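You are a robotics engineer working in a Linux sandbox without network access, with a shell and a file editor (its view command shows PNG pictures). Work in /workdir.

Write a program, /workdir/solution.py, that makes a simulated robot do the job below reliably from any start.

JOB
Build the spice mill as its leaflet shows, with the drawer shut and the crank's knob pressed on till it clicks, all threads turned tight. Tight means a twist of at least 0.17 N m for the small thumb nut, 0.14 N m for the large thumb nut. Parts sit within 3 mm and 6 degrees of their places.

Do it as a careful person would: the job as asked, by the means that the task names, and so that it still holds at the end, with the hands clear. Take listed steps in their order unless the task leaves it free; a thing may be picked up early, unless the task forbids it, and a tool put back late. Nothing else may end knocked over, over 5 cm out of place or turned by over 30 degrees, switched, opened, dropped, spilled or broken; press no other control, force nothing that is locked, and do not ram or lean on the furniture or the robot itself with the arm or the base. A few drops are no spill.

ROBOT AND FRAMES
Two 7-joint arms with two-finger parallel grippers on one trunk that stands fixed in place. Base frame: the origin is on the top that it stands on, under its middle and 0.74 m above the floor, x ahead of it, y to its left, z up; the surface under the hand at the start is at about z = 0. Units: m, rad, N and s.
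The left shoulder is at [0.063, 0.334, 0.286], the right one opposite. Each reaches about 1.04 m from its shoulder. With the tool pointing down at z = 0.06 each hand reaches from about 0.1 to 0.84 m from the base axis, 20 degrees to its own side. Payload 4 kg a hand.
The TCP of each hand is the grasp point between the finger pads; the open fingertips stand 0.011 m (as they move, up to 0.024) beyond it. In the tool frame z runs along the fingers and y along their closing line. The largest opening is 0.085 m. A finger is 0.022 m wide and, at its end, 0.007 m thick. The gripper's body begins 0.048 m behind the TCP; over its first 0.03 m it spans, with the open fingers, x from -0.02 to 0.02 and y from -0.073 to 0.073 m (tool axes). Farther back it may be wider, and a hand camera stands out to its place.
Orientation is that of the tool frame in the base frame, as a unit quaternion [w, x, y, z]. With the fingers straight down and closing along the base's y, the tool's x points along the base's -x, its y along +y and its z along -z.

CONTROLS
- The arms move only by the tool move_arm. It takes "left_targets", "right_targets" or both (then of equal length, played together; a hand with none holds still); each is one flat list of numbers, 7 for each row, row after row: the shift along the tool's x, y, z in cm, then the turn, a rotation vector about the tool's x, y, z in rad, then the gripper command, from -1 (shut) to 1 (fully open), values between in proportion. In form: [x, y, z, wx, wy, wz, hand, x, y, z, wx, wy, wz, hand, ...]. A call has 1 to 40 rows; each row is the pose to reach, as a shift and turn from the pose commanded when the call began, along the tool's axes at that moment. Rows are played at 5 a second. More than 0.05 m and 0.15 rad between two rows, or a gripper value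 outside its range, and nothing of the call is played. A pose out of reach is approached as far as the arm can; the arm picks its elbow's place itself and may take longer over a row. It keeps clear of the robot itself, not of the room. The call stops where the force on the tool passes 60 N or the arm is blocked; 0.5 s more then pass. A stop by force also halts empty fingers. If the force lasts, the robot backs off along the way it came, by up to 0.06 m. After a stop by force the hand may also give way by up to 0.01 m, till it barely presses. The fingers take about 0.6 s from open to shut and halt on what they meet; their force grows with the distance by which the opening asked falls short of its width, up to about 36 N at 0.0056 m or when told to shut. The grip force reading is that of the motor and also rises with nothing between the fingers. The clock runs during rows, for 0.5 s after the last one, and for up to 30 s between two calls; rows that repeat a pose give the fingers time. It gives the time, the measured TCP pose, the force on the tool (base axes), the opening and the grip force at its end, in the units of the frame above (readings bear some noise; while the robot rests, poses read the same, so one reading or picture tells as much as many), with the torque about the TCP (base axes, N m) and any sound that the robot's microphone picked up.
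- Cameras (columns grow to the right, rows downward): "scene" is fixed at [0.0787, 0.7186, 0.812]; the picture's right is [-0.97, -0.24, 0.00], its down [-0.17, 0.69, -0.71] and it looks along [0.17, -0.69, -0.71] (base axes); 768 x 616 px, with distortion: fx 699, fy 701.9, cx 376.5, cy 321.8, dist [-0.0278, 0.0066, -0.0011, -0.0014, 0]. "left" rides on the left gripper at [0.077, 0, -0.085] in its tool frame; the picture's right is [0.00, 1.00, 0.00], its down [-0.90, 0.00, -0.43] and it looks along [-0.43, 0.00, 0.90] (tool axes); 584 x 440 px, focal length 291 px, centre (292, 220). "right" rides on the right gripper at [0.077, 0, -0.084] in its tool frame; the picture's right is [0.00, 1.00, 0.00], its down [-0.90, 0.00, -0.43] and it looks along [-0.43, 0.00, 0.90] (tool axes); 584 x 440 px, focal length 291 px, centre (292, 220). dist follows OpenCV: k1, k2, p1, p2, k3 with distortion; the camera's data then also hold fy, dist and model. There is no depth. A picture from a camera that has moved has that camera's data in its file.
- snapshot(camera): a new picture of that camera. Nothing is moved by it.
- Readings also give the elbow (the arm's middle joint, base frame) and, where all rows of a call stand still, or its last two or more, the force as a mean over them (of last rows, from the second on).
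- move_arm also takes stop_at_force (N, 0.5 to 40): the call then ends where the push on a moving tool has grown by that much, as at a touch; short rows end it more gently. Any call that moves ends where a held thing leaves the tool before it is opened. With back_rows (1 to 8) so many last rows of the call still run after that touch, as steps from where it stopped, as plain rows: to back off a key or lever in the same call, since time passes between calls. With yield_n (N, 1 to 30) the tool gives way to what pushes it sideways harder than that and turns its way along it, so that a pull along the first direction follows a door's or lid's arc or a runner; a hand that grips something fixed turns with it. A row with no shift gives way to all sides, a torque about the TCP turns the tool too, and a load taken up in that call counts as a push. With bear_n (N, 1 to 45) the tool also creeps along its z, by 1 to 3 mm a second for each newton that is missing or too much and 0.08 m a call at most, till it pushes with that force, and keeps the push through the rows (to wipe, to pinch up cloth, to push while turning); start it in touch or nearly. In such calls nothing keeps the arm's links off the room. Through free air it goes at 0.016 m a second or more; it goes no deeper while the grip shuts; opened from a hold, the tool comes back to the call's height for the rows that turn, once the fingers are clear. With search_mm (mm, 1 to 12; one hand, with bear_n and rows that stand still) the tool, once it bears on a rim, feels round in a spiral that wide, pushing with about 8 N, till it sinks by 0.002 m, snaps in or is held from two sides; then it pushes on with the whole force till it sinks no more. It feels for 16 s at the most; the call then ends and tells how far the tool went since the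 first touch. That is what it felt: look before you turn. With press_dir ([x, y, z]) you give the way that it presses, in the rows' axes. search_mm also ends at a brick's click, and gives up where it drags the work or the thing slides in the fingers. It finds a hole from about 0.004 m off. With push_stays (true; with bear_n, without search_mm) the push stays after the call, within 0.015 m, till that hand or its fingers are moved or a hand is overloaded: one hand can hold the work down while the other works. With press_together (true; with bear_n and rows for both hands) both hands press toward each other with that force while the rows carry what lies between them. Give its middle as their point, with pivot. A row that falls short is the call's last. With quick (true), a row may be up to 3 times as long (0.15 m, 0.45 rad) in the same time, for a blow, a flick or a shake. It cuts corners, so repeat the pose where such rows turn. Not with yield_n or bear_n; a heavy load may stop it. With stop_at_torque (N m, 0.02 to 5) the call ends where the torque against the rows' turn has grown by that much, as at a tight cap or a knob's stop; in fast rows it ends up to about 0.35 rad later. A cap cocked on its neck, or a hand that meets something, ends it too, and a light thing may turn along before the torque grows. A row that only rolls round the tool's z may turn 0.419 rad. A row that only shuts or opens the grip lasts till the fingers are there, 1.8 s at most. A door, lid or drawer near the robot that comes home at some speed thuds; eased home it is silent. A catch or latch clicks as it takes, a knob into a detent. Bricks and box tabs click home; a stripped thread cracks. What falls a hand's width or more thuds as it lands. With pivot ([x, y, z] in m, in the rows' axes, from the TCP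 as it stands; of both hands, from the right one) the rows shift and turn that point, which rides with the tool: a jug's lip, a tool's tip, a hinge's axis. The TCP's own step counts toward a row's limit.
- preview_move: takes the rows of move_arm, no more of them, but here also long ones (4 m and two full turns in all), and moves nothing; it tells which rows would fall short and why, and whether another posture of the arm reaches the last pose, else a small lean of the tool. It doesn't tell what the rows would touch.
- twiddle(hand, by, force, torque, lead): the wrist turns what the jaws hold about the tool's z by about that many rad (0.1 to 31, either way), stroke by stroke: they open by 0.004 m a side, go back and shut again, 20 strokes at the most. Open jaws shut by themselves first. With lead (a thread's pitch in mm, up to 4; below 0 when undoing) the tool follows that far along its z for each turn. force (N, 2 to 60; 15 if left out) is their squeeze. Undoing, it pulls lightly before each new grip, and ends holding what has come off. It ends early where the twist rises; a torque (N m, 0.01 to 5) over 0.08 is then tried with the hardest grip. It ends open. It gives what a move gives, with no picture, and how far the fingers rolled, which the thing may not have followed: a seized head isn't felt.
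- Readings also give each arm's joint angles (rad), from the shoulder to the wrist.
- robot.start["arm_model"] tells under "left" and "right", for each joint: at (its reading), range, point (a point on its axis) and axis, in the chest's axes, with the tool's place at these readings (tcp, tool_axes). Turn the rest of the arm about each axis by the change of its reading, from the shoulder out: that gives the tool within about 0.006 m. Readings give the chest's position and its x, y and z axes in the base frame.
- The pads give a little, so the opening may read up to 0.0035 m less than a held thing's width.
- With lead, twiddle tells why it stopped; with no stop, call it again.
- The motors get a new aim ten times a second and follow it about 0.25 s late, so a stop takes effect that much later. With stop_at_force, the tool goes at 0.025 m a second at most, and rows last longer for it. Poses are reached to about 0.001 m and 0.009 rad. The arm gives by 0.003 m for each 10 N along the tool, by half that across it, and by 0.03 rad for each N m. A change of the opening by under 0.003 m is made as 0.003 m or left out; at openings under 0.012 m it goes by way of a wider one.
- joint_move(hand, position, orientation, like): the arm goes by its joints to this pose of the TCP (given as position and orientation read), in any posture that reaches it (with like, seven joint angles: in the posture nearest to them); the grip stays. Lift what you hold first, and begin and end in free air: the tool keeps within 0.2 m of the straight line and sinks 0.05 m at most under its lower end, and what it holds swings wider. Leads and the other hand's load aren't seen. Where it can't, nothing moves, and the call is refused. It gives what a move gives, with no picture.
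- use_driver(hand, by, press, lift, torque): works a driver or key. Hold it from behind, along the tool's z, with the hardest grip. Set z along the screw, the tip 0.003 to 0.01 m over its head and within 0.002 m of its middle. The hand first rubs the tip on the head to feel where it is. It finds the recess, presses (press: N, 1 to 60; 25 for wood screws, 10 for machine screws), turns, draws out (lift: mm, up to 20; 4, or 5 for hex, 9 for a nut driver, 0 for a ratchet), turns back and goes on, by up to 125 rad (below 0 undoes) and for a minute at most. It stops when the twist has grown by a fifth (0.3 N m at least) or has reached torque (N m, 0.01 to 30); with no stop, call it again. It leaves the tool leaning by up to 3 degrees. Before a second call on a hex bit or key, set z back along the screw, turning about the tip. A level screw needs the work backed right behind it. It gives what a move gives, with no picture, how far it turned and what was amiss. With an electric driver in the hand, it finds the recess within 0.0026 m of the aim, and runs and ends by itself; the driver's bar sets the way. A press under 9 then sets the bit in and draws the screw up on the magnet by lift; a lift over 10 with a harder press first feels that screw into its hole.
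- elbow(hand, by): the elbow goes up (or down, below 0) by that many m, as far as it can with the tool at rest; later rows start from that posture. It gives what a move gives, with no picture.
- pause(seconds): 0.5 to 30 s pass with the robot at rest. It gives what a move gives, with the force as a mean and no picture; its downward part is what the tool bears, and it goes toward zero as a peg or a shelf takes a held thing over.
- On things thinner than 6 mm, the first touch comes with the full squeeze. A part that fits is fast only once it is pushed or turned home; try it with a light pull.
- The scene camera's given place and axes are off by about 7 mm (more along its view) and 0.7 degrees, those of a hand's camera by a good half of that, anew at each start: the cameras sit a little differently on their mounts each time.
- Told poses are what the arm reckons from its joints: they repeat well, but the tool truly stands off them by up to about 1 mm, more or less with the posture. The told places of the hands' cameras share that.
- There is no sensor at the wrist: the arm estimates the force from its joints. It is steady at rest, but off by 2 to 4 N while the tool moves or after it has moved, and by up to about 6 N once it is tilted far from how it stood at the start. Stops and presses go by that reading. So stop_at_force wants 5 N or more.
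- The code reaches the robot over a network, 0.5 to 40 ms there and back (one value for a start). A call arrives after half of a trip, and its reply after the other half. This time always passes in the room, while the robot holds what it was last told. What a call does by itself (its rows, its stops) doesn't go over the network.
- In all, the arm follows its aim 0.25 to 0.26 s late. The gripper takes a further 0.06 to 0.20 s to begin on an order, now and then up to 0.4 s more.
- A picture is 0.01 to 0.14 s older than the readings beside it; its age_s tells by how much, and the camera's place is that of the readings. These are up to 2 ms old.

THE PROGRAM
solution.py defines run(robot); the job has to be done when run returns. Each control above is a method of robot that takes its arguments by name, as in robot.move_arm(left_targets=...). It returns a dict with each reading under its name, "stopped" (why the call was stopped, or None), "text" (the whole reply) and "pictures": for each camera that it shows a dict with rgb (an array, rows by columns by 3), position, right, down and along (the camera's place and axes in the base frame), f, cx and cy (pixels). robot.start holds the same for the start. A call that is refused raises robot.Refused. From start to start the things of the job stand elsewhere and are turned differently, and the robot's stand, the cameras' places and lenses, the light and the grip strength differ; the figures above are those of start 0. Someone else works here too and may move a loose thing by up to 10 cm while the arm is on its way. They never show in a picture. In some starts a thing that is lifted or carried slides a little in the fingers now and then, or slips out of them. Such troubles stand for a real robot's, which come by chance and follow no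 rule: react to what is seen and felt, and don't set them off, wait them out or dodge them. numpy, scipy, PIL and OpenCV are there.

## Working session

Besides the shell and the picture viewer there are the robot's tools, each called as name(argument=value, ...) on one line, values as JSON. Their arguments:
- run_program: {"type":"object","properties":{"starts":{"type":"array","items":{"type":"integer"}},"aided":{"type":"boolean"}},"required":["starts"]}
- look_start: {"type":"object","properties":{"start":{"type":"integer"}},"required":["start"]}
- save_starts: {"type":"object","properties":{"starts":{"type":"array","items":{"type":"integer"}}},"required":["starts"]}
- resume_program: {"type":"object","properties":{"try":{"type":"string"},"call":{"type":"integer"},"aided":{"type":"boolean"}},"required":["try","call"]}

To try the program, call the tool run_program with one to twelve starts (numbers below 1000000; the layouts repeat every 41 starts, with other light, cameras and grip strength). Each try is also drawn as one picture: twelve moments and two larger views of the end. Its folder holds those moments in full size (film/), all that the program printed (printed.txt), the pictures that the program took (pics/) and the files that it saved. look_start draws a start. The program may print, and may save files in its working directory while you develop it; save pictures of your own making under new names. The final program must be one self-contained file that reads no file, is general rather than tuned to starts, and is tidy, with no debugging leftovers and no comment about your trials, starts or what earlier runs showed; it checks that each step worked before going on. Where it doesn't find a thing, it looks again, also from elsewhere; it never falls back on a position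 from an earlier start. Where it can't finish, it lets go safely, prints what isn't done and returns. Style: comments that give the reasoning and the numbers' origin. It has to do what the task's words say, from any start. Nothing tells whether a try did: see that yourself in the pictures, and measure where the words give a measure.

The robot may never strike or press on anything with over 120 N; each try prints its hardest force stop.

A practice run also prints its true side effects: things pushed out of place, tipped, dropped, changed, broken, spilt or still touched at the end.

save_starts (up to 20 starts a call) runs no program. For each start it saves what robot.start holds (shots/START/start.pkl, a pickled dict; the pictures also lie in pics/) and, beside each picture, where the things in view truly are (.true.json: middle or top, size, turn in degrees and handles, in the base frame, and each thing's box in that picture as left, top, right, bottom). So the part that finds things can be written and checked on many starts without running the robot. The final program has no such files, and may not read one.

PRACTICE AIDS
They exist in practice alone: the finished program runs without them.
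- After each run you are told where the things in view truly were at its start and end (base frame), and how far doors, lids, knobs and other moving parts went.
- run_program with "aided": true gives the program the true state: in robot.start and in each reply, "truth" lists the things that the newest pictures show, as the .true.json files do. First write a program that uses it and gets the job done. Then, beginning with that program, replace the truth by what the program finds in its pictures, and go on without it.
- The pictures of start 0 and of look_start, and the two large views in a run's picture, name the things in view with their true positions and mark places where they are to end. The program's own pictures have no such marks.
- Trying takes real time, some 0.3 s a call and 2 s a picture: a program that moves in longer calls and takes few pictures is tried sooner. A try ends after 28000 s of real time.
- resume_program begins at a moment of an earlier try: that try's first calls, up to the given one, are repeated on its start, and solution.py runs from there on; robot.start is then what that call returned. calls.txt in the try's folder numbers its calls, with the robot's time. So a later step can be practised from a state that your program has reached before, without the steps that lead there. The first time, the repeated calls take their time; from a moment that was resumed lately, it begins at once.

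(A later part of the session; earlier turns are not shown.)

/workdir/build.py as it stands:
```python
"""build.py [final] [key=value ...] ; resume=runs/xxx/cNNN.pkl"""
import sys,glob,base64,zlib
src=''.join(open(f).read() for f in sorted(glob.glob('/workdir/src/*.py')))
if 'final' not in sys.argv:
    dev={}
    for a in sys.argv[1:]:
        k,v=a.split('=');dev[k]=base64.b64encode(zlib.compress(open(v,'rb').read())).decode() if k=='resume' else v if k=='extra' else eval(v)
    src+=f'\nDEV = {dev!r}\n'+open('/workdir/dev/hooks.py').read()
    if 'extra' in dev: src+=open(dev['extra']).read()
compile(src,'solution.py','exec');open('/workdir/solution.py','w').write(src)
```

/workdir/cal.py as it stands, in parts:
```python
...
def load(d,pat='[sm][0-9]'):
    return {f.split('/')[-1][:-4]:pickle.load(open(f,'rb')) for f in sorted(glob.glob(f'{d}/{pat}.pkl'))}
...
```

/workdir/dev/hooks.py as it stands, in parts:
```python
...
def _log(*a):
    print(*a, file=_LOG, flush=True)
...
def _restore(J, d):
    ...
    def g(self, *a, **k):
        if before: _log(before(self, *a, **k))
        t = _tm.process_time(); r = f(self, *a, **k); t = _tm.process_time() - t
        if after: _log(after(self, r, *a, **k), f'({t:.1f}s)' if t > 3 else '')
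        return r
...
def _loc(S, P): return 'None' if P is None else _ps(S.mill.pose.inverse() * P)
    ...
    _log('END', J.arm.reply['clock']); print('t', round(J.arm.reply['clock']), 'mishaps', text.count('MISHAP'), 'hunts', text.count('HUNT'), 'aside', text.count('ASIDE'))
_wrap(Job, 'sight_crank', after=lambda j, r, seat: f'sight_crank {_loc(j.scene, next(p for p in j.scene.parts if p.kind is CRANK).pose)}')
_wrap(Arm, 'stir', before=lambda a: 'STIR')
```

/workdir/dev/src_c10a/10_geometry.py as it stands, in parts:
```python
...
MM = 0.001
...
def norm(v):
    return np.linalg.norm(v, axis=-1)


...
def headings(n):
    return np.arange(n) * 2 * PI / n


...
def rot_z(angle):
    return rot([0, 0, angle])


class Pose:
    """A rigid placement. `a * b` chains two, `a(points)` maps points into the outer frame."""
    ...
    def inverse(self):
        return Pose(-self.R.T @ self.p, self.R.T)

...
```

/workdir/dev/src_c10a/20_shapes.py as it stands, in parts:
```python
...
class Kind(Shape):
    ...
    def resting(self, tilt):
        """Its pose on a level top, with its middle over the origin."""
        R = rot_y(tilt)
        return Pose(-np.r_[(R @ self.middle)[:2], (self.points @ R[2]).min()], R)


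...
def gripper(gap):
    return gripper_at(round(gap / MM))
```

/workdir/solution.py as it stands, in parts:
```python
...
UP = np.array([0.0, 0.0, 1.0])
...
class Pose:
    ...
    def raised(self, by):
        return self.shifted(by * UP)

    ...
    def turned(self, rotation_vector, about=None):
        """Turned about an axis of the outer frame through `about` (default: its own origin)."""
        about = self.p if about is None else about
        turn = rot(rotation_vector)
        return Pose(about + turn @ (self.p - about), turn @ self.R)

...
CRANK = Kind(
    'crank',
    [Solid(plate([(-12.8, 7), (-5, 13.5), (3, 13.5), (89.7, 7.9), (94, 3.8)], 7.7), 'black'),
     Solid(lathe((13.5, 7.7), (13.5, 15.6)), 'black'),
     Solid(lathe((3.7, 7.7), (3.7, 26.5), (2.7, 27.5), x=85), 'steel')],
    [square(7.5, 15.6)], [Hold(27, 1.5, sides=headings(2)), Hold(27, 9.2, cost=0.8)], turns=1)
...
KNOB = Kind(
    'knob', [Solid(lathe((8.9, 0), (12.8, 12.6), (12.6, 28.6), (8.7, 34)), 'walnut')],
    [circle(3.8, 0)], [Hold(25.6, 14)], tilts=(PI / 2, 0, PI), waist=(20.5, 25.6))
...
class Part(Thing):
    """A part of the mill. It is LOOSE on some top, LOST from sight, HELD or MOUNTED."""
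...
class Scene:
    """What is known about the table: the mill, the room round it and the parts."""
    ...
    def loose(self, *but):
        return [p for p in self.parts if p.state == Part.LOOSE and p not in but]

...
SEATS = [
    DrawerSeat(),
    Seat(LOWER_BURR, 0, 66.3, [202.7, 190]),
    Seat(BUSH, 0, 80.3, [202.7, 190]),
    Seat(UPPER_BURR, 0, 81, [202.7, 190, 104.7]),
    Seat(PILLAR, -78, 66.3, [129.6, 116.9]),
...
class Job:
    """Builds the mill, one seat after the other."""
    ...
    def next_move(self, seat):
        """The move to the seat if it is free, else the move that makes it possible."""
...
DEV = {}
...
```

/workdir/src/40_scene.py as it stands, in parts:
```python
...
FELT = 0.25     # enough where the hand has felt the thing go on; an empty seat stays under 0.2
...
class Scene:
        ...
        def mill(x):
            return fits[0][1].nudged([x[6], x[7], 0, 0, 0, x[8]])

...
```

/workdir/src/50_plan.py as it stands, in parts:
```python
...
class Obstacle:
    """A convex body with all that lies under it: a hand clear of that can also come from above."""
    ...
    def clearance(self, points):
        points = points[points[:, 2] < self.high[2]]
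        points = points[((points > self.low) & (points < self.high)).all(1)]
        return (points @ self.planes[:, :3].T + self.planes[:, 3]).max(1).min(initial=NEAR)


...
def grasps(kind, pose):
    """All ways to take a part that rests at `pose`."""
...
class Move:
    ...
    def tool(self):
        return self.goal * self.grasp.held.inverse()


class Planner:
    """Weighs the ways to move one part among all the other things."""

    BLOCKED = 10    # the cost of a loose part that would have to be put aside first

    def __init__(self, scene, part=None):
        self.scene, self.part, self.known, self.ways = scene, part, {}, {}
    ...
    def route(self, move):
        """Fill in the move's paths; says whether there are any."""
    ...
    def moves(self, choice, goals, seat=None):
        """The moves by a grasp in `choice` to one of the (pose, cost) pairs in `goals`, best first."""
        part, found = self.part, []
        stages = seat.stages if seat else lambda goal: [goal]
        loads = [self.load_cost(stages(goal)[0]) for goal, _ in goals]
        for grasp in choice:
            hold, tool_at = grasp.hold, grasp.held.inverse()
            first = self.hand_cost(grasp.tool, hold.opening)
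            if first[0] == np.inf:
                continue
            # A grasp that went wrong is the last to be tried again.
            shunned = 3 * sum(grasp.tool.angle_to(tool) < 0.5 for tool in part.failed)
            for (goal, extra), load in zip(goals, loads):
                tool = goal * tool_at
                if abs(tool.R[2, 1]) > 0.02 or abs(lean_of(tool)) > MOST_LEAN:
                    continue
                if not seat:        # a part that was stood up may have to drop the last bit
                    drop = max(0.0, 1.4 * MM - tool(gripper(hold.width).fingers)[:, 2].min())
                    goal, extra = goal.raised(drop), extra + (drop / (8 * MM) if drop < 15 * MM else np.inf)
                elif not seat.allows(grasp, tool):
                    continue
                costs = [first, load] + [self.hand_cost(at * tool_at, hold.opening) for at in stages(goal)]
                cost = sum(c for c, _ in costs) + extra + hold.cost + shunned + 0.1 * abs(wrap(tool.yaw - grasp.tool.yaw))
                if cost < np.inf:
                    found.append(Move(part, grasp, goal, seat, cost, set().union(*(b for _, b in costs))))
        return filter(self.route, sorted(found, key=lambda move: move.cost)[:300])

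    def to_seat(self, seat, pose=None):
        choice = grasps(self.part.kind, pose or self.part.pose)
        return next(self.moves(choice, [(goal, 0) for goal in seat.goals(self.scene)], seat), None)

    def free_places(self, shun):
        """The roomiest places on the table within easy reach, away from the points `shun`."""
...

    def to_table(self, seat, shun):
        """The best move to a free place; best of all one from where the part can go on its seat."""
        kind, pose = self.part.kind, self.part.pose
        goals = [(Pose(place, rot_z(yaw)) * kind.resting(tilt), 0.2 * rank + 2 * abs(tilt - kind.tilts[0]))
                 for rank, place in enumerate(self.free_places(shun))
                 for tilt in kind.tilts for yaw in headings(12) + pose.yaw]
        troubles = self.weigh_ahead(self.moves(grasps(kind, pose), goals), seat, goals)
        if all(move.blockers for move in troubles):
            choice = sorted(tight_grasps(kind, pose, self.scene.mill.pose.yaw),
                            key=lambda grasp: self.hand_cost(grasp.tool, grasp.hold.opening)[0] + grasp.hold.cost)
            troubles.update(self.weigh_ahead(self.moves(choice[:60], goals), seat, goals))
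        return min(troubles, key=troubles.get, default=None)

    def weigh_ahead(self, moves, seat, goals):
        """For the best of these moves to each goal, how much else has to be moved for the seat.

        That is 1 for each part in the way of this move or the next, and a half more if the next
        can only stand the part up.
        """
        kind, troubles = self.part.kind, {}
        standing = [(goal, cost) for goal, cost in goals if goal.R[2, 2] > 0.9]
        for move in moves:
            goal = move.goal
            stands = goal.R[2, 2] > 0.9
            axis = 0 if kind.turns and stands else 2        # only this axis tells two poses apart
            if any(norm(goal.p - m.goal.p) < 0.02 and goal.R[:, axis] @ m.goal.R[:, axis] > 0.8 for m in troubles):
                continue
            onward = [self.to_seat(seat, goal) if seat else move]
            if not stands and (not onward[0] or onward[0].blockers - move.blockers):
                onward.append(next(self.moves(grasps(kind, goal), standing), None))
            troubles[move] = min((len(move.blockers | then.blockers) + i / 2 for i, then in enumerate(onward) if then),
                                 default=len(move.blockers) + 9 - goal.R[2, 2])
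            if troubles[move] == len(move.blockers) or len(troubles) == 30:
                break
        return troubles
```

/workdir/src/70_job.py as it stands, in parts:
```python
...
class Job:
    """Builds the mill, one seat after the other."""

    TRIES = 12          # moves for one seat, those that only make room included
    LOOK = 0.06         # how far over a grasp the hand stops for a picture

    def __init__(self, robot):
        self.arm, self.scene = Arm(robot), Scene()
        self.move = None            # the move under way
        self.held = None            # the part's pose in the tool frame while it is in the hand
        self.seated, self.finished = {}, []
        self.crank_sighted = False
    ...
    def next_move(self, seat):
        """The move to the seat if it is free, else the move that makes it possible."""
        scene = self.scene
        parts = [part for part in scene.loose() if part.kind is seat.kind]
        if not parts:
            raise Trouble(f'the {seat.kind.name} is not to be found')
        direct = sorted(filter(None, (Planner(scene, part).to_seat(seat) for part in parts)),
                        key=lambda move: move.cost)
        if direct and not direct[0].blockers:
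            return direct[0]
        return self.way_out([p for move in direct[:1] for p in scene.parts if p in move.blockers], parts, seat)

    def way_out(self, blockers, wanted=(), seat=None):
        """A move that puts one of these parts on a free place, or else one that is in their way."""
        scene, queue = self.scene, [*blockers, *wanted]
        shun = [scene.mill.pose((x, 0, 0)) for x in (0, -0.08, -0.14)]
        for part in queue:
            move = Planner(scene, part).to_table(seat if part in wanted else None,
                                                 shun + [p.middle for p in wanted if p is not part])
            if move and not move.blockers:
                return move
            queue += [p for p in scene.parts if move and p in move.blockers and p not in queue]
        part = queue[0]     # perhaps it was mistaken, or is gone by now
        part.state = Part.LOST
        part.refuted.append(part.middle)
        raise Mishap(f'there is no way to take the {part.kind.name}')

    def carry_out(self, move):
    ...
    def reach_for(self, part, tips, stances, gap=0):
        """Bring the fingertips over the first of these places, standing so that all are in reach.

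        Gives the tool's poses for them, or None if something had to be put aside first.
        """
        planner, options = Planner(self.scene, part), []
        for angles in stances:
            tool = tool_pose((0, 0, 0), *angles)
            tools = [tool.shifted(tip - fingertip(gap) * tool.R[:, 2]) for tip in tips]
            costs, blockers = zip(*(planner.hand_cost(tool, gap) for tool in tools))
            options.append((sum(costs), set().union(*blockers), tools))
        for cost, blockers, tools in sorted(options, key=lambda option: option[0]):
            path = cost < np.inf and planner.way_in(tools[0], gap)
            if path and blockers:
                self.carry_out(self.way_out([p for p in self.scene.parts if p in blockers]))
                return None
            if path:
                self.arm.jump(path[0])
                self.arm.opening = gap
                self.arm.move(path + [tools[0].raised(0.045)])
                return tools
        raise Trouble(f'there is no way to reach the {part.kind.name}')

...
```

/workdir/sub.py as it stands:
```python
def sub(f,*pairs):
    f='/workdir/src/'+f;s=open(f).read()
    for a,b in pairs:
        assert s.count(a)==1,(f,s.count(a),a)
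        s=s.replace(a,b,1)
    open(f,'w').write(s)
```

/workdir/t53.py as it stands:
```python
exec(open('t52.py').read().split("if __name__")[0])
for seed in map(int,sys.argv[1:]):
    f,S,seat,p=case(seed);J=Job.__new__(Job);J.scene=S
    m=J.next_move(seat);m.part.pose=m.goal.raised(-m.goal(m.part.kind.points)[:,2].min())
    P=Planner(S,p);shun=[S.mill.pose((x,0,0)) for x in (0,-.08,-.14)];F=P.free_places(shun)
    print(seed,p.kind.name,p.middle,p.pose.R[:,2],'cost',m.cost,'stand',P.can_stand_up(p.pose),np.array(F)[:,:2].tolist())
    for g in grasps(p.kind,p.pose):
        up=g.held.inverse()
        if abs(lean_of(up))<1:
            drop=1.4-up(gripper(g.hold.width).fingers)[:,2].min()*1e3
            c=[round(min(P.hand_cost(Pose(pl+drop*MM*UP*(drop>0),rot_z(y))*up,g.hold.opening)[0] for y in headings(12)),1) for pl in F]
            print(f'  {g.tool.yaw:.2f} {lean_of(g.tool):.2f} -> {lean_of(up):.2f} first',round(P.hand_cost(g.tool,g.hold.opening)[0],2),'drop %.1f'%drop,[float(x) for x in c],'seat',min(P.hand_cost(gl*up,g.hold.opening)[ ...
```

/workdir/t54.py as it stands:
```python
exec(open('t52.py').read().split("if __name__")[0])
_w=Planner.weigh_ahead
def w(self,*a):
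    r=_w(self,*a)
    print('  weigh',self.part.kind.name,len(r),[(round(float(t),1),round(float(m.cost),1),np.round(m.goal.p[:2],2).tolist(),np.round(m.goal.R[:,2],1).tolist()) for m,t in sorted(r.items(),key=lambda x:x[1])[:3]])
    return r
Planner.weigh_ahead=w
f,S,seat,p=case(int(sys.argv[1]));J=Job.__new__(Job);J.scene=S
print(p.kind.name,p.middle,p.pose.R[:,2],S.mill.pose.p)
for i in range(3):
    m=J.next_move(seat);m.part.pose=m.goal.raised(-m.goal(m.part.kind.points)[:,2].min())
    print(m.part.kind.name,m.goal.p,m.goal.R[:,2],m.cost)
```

```bash
cd /workdir && export OMP_NUM_THREADS=1 OPENBLAS_NUM_THREADS=1 && cat a.txt b.txt | tail -n +5; pkill -f t52.py; cat > e.py <<'E'
from sub import sub
sub('50_plan.py',
("""            if troubles[move] == len(move.blockers) or len(troubles) == 30:""","""            if troubles[move] == len(move.blockers):"""),
("""            if any(norm(goal.p - m.goal.p) < 0.02 and goal.R[:, axis] @ m.goal.R[:, axis] > 0.8 for m in troubles):
""","""            if any(norm(goal(kind.middle) - m.goal(kind.middle)) < 0.04
                   and goal.R[:, axis] @ m.goal.R[:, axis] > 0.8 for m in troubles):
"""),
('''    def to_table(self, seat, shun):
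        """The best move to a free place; best of all one from where the part can go on its seat."""
        kind, pose = self.part.kind, self.part.pose
        goals = [(Pose(place, rot_z(yaw)) * kind.resting(tilt), 0.2 * rank + 2 * abs(tilt - kind.tilts[0]))
                 for rank, place in enumerate(self.free_places(shun))
                 for tilt in kind.tilts for yaw in headings(12) + pose.yaw]
''','''    def to_table(self, shun, seat=None, needed=()):
        """The best move to a free place.

        It is to be one from where the part can go on `seat`, or one that leaves the room free
        which is `needed` (as sets of points) for other moves.
        """
        kind, pose, goals = self.part.kind, self.part.pose, []
        for (rank, place), tilt, yaw in itertools.product(
                enumerate(self.free_places(shun)), kind.tilts, pose.yaw + headings(12)):
            goal = Pose(place, rot_z(yaw)) * kind.resting(tilt)
            in_the_way = any(Obstacle(goal(kind.points)).clearance(room) < 6 * MM for room in needed)
            goals.append((goal, 0.2 * rank + 2 * abs(tilt - kind.tilts[0]) + 5 * in_the_way))
'''),
("""        return self.goal * self.grasp.held.inverse()

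""",'''        return self.goal * self.grasp.held.inverse()

    @property
    def room(self):
        """Points all over the hand and its load, at both ends of the move."""
        hand = gripper(self.grasp.hold.opening).points
        return np.vstack([self.grasp.tool(hand), self.tool(hand), self.goal(self.part.kind.filling)])

'''))
s=open('src/70_job.py').read()
a=s.index("        return self.way_out([p for move in direct[:1]");b=s.index("        part = queue[0] ")
s=s[:a]+'''        if direct:
            return self.way_out(direct[0].blockers, [direct[0].room], parts, seat)
        return self.way_out((), [], parts, seat)

    def way_out(self, blockers, needed, wanted=(), seat=None):
        """A move that gets a part out of the room that is `needed`, or a wanted one to a better place.

        Where yet other parts are in the way of such a move, it is their turn first.
        """
        scene = self.scene
        queue = [part for part in scene.parts if part in blockers] + list(wanted)
        front = [scene.mill.pose((x, 0, 0)) for x in (0, -0.08, -0.14)]
        for part in queue:
            planner, shun = Planner(scene, part), front + [p.middle for p in wanted if p is not part]
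            move = planner.to_table(shun, seat) if part in wanted else planner.to_table(shun, needed=needed)
            if move and not move.blockers:
                return move
            if move:
                queue += [p for p in scene.parts if p in move.blockers and p not in queue]
                needed = needed + [move.room]
'''+s[b:]
s=s.replace("""                self.carry_out(self.way_out([p for p in self.scene.parts if p in blockers]))
""","""                self.carry_out(self.way_out(blockers, [tool(gripper(gap).points) for tool in tools]))
""")
open('src/70_job.py','w').write(s)
E
python e.py; for s in 1011 1083 2123; do python t52.py $s 1; done;  (nohup python t52.py 1100 250 > a.txt 2>&1 &) ; (nohup python t52.py 2130 250 > b.txt 2>&1 &)
```

```text
1011 029_start18 upper burr [ 0.49 -0.19] up -0: >-0 >-0 >-0 >-0 >-0 >-0 >-0 >-0 !!LOOP 38s
1 bad of 1
0 bad of 1
2123 029_start18 upper burr [ 0.54 -0.17] up -0: >-0 >-0 >-0 >-0 >-0 >-0 >-0 >-0 !!LOOP 38s
1 bad of 1
```

```bash
cd /workdir && export OMP_NUM_THREADS=1 OPENBLAS_NUM_THREADS=1 && sed -i "s/'stand',P.can_stand_up(p.pose),//" t53.py && sed -i 's/\[:3\]\])/[:2]],[(round(float(t),1),round(float(m.cost),1),[b.kind.name for b in m.blockers]) for m,t in r.items() if m.goal.R[2,2]>.9][:4])/' t54.py && python t54.py 1011; python t53.py 1011
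```

```text
upper burr [ 0.49  -0.193  0.016] [-0.705  0.688 -0.174] [ 0.396 -0.107  0.   ]
  weigh upper burr 17 [(1.5, 5.0, [0.53, 0.02], [-0.7, 0.7, -0.2]), (1.5, 5.1, [0.26, 0.21], [0.7, -0.7, -0.2])] []
upper burr [0.532 0.018 0.025] [-0.705  0.688 -0.174] 4.9599159945237234
  weigh upper burr 18 [(1.5, 4.9, [0.53, 0.02], [-0.7, 0.7, -0.2]), (1.5, 5.0, [0.26, 0.21], [0.7, -0.7, -0.2])] []
upper burr [0.532 0.018 0.025] [-0.705  0.688 -0.174] 4.890658503988659
  weigh upper burr 18 [(1.5, 4.9, [0.53, 0.02], [-0.7, 0.7, -0.2]), (1.5, 5.0, [0.26, 0.21], [0.7, -0.7, -0.2])] []
upper burr [0.532 0.018 0.025] [-0.705  0.688 -0.174] 4.890658503988659
1011 upper burr [0.496 0.053 0.016] [-0.705  0.688 -0.174] cost 4.9599159945237234 [[0.37576871161243675, -0.3070739058067435], [0.2957687116124368, 0.17292609419325655], [0.49576871161243674, 0.052926094193256515]]
  2.37 0.80 -> -0.95 first 11.54 drop -37.7 [0.8, 0.8, 0.8] seat 0.7562634015954636
  2.37 0.92 -> -0.83 first 12.46 drop -39.3 [0.7, 0.7, 0.7] seat 0.6602634015954636
  -0.77 -0.80 -> 0.95 first 12.64 drop -37.7 [inf, 0.5, 0.5] seat 0.6316672305611877
  -0.77 -0.92 -> 0.83 first inf drop -39.3 [1.3, 0.4, 0.4] seat 0.49455005612434016
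```

```bash
cd /workdir && export OMP_NUM_THREADS=1 OPENBLAS_NUM_THREADS=1 && cat a.txt b.txt; pkill -f t52.py; cat > e.py <<'E'
from sub import sub
sub('50_plan.py',
("""        return filter(self.route, sorted(found, key=lambda move: move.cost)[:300])
""",'''        return sorted(found, key=lambda move: move.cost)

    def best(self, pose, goals, seat=None):
        """The best move for which there is a route, of the part at `pose` to one of the goals."""
        return next(filter(self.route, self.moves(grasps(self.part.kind, pose), goals, seat)[:300]), None)
'''),
("""        choice = grasps(self.part.kind, pose or self.part.pose)
        return next(self.moves(choice, [(goal, 0) for goal in seat.goals(self.scene)], seat), None)
""","""        return self.best(pose or self.part.pose, [(goal, 0) for goal in seat.goals(self.scene)], seat)
"""),
("""                   and goal.R[:, axis] @ m.goal.R[:, axis] > 0.8 for m in troubles):
""","""                   and goal.R[:, axis] @ m.goal.R[:, axis] > 0.8 for m in troubles) or not self.route(move):
"""),
("onward.append(next(self.moves(grasps(kind, goal), standing), None))","onward.append(self.best(goal, standing))"))
E
python e.py; for s in 1011 2123; do python t52.py $s 1; done;  (nohup python t52.py 1100 300 > a.txt 2>&1 &) ; (nohup python t52.py 2130 300 > b.txt 2>&1 &)
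```

```text
0 bad of 1
0 bad of 1
```

```bash
cd /workdir && export OMP_NUM_THREADS=1 OPENBLAS_NUM_THREADS=1 && cat > dev/x6.py <<'E'

# practice harness: lay parts on their side (or head) on a free place first, then let the program recover
_next = Job.next_move
_rng = None
def _next_move(self, seat):
    global _rng
    S = self.scene
    if _rng is None: _rng = np.random.default_rng(int(abs(S.mill.pose.p[0]) * 1e7))
    for p in S.parts:
        if getattr(p, 'laid', False) and p.state == Part.LOOSE and not p.todo:
            p.laid = False; p.state = Part.LOST; p.fell = True
            self.hunt(p)
    busy = [p for p in S.loose() if getattr(p, 'todo', None)]
    if busy: p = busy[0]
    else:
        m = _next(self, seat); p = m.part
        if not m.seat or hasattr(p, 'todo') or len(p.kind.tilts) < 2: return m
        T = p.kind.tilts
        p.todo = [] if _rng.random() > DEV.get('p', 0.7) else [T[1]] if len(T) == 2 or _rng.random() < .5 else [T[2]] if p.kind is KNOB else [T[1], T[2]]
        if not p.todo: return m
    tilt = p.todo.pop(0); P = Planner(S, p)
    places = P.free_places([S.mill.pose((x, 0, 0)) for x in (0, -0.08, -0.14)])
    goals = [(Pose(pl, rot_z(y)) * p.kind.resting(tilt), 1.5 * _rng.random()) for pl in places for y in headings(12)]
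    readings = [p.pose.turned(y * UP) for y in (headings(p.kind.turns) if p.kind.turns else headings(8) - p.pose.yaw)] if p.pose.R[2, 2] > .9 else [p.pose]
    G = [g for r in readings for g in grasps(p.kind, r) if abs(g.held.R[1, 1]) > .999]
    m = next(filter(P.route, P.moves(G, goals)[:200]), None)
    if not m or m.blockers:
        p.todo = []; _log('CANNOT LAY', p.kind.name); return _next(self, seat)
    _log('LAY', p.kind.name, round(tilt, 2)); p.laid = True
    return m
Job.next_move = _next_move
E
python - <<'E'
s=open('dev/hooks.py').read()
s=s.replace("after=lambda j, r, seat: f'sight_crank {_loc(j.scene, next(p for p in j.scene.parts if p.kind is CRANK).pose)}'","after=lambda j, r: f'sight_crank {j.scene.crank_swing:.3f}'")
open('dev/hooks.py','w').write(s)
E
python build.py extra=dev/x6.py && cat > t55.py <<'E'
import os,pickle,glob
os.chdir('/tmp');exec(open('/workdir/solution.py').read());os.chdir('/workdir')
J=Job.__new__(Job);J.scene=S=Scene();_restore(J,pickle.load(open(sorted(glob.glob('runs/030_start32/c*.pkl'))[0],'rb')))
def hunt(p): p.state=Part.LOOSE
J.hunt=hunt
for seat in SEATS:
    out=[]
    for n in range(12):
        m=J.next_move(seat);out.append((m.part.kind.name[:7],bool(m.seat),round(float(m.goal.R[2,2])),round(float(m.cost),1)))
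        if m.seat: m.part.pose=seat.pose(S);m.part.state=Part.MOUNTED;break
        m.part.pose=m.goal.raised(-m.goal(m.part.kind.points)[:,2].min())
    print(out)
E
python t55.py; cat a.txt b.txt
```

```text
[('drawer', True, 1, 1.9)]
[('lower b', False, 0, 2.3), ('lower b', False, 1, 1.6), ('lower b', True, 1, 1.0)]
[('copper ', True, 1, 1.7)]
[('upper b', False, 0, 3.1), ('upper b', False, 1, 2.2), ('upper b', True, 1, 0.0)]
[('pillar', False, 0, 1.9), ('pillar', True, 1, 0.4)]
[('pillar', True, 1, 1.1)]
[('burr ri', False, 0, 1.4), ('burr ri', True, 1, 1.0)]
[('hopper', True, 1, 1.0)]
[('washer', True, 1, 0.7)]
[('washer', True, 1, 1.0)]
[('small t', False, 0, 1.5), ('small t', False, -1, 3.1), ('small t', False, 0, 1.4), ('small t', False, 0, 4.8), ('small t', False, 1, 2.8), ('small t', True, 1, 0.7)]
[('small t', False, 1, 2.4), ('small t', True, 1, 0.6)]
[('lid', True, 1, 0.1)]
[('crank', True, 1, 0.6)]
[('collar', True, 1, 0.3)]
[('large t', False, 0, 2.0), ('large t', False, 1, 2.4), ('large t', True, 1, 0.1)]
[('knob', False, 1, 1.7), ('knob', True, 1, 0.0)]
```

```bash
cd /workdir && sed -i 's/    TRIES = 12 /    TRIES = 20 /' src/70_job.py && python build.py extra=dev/x6.py
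cat a.txt b.txt
```

```text
(no output)
```

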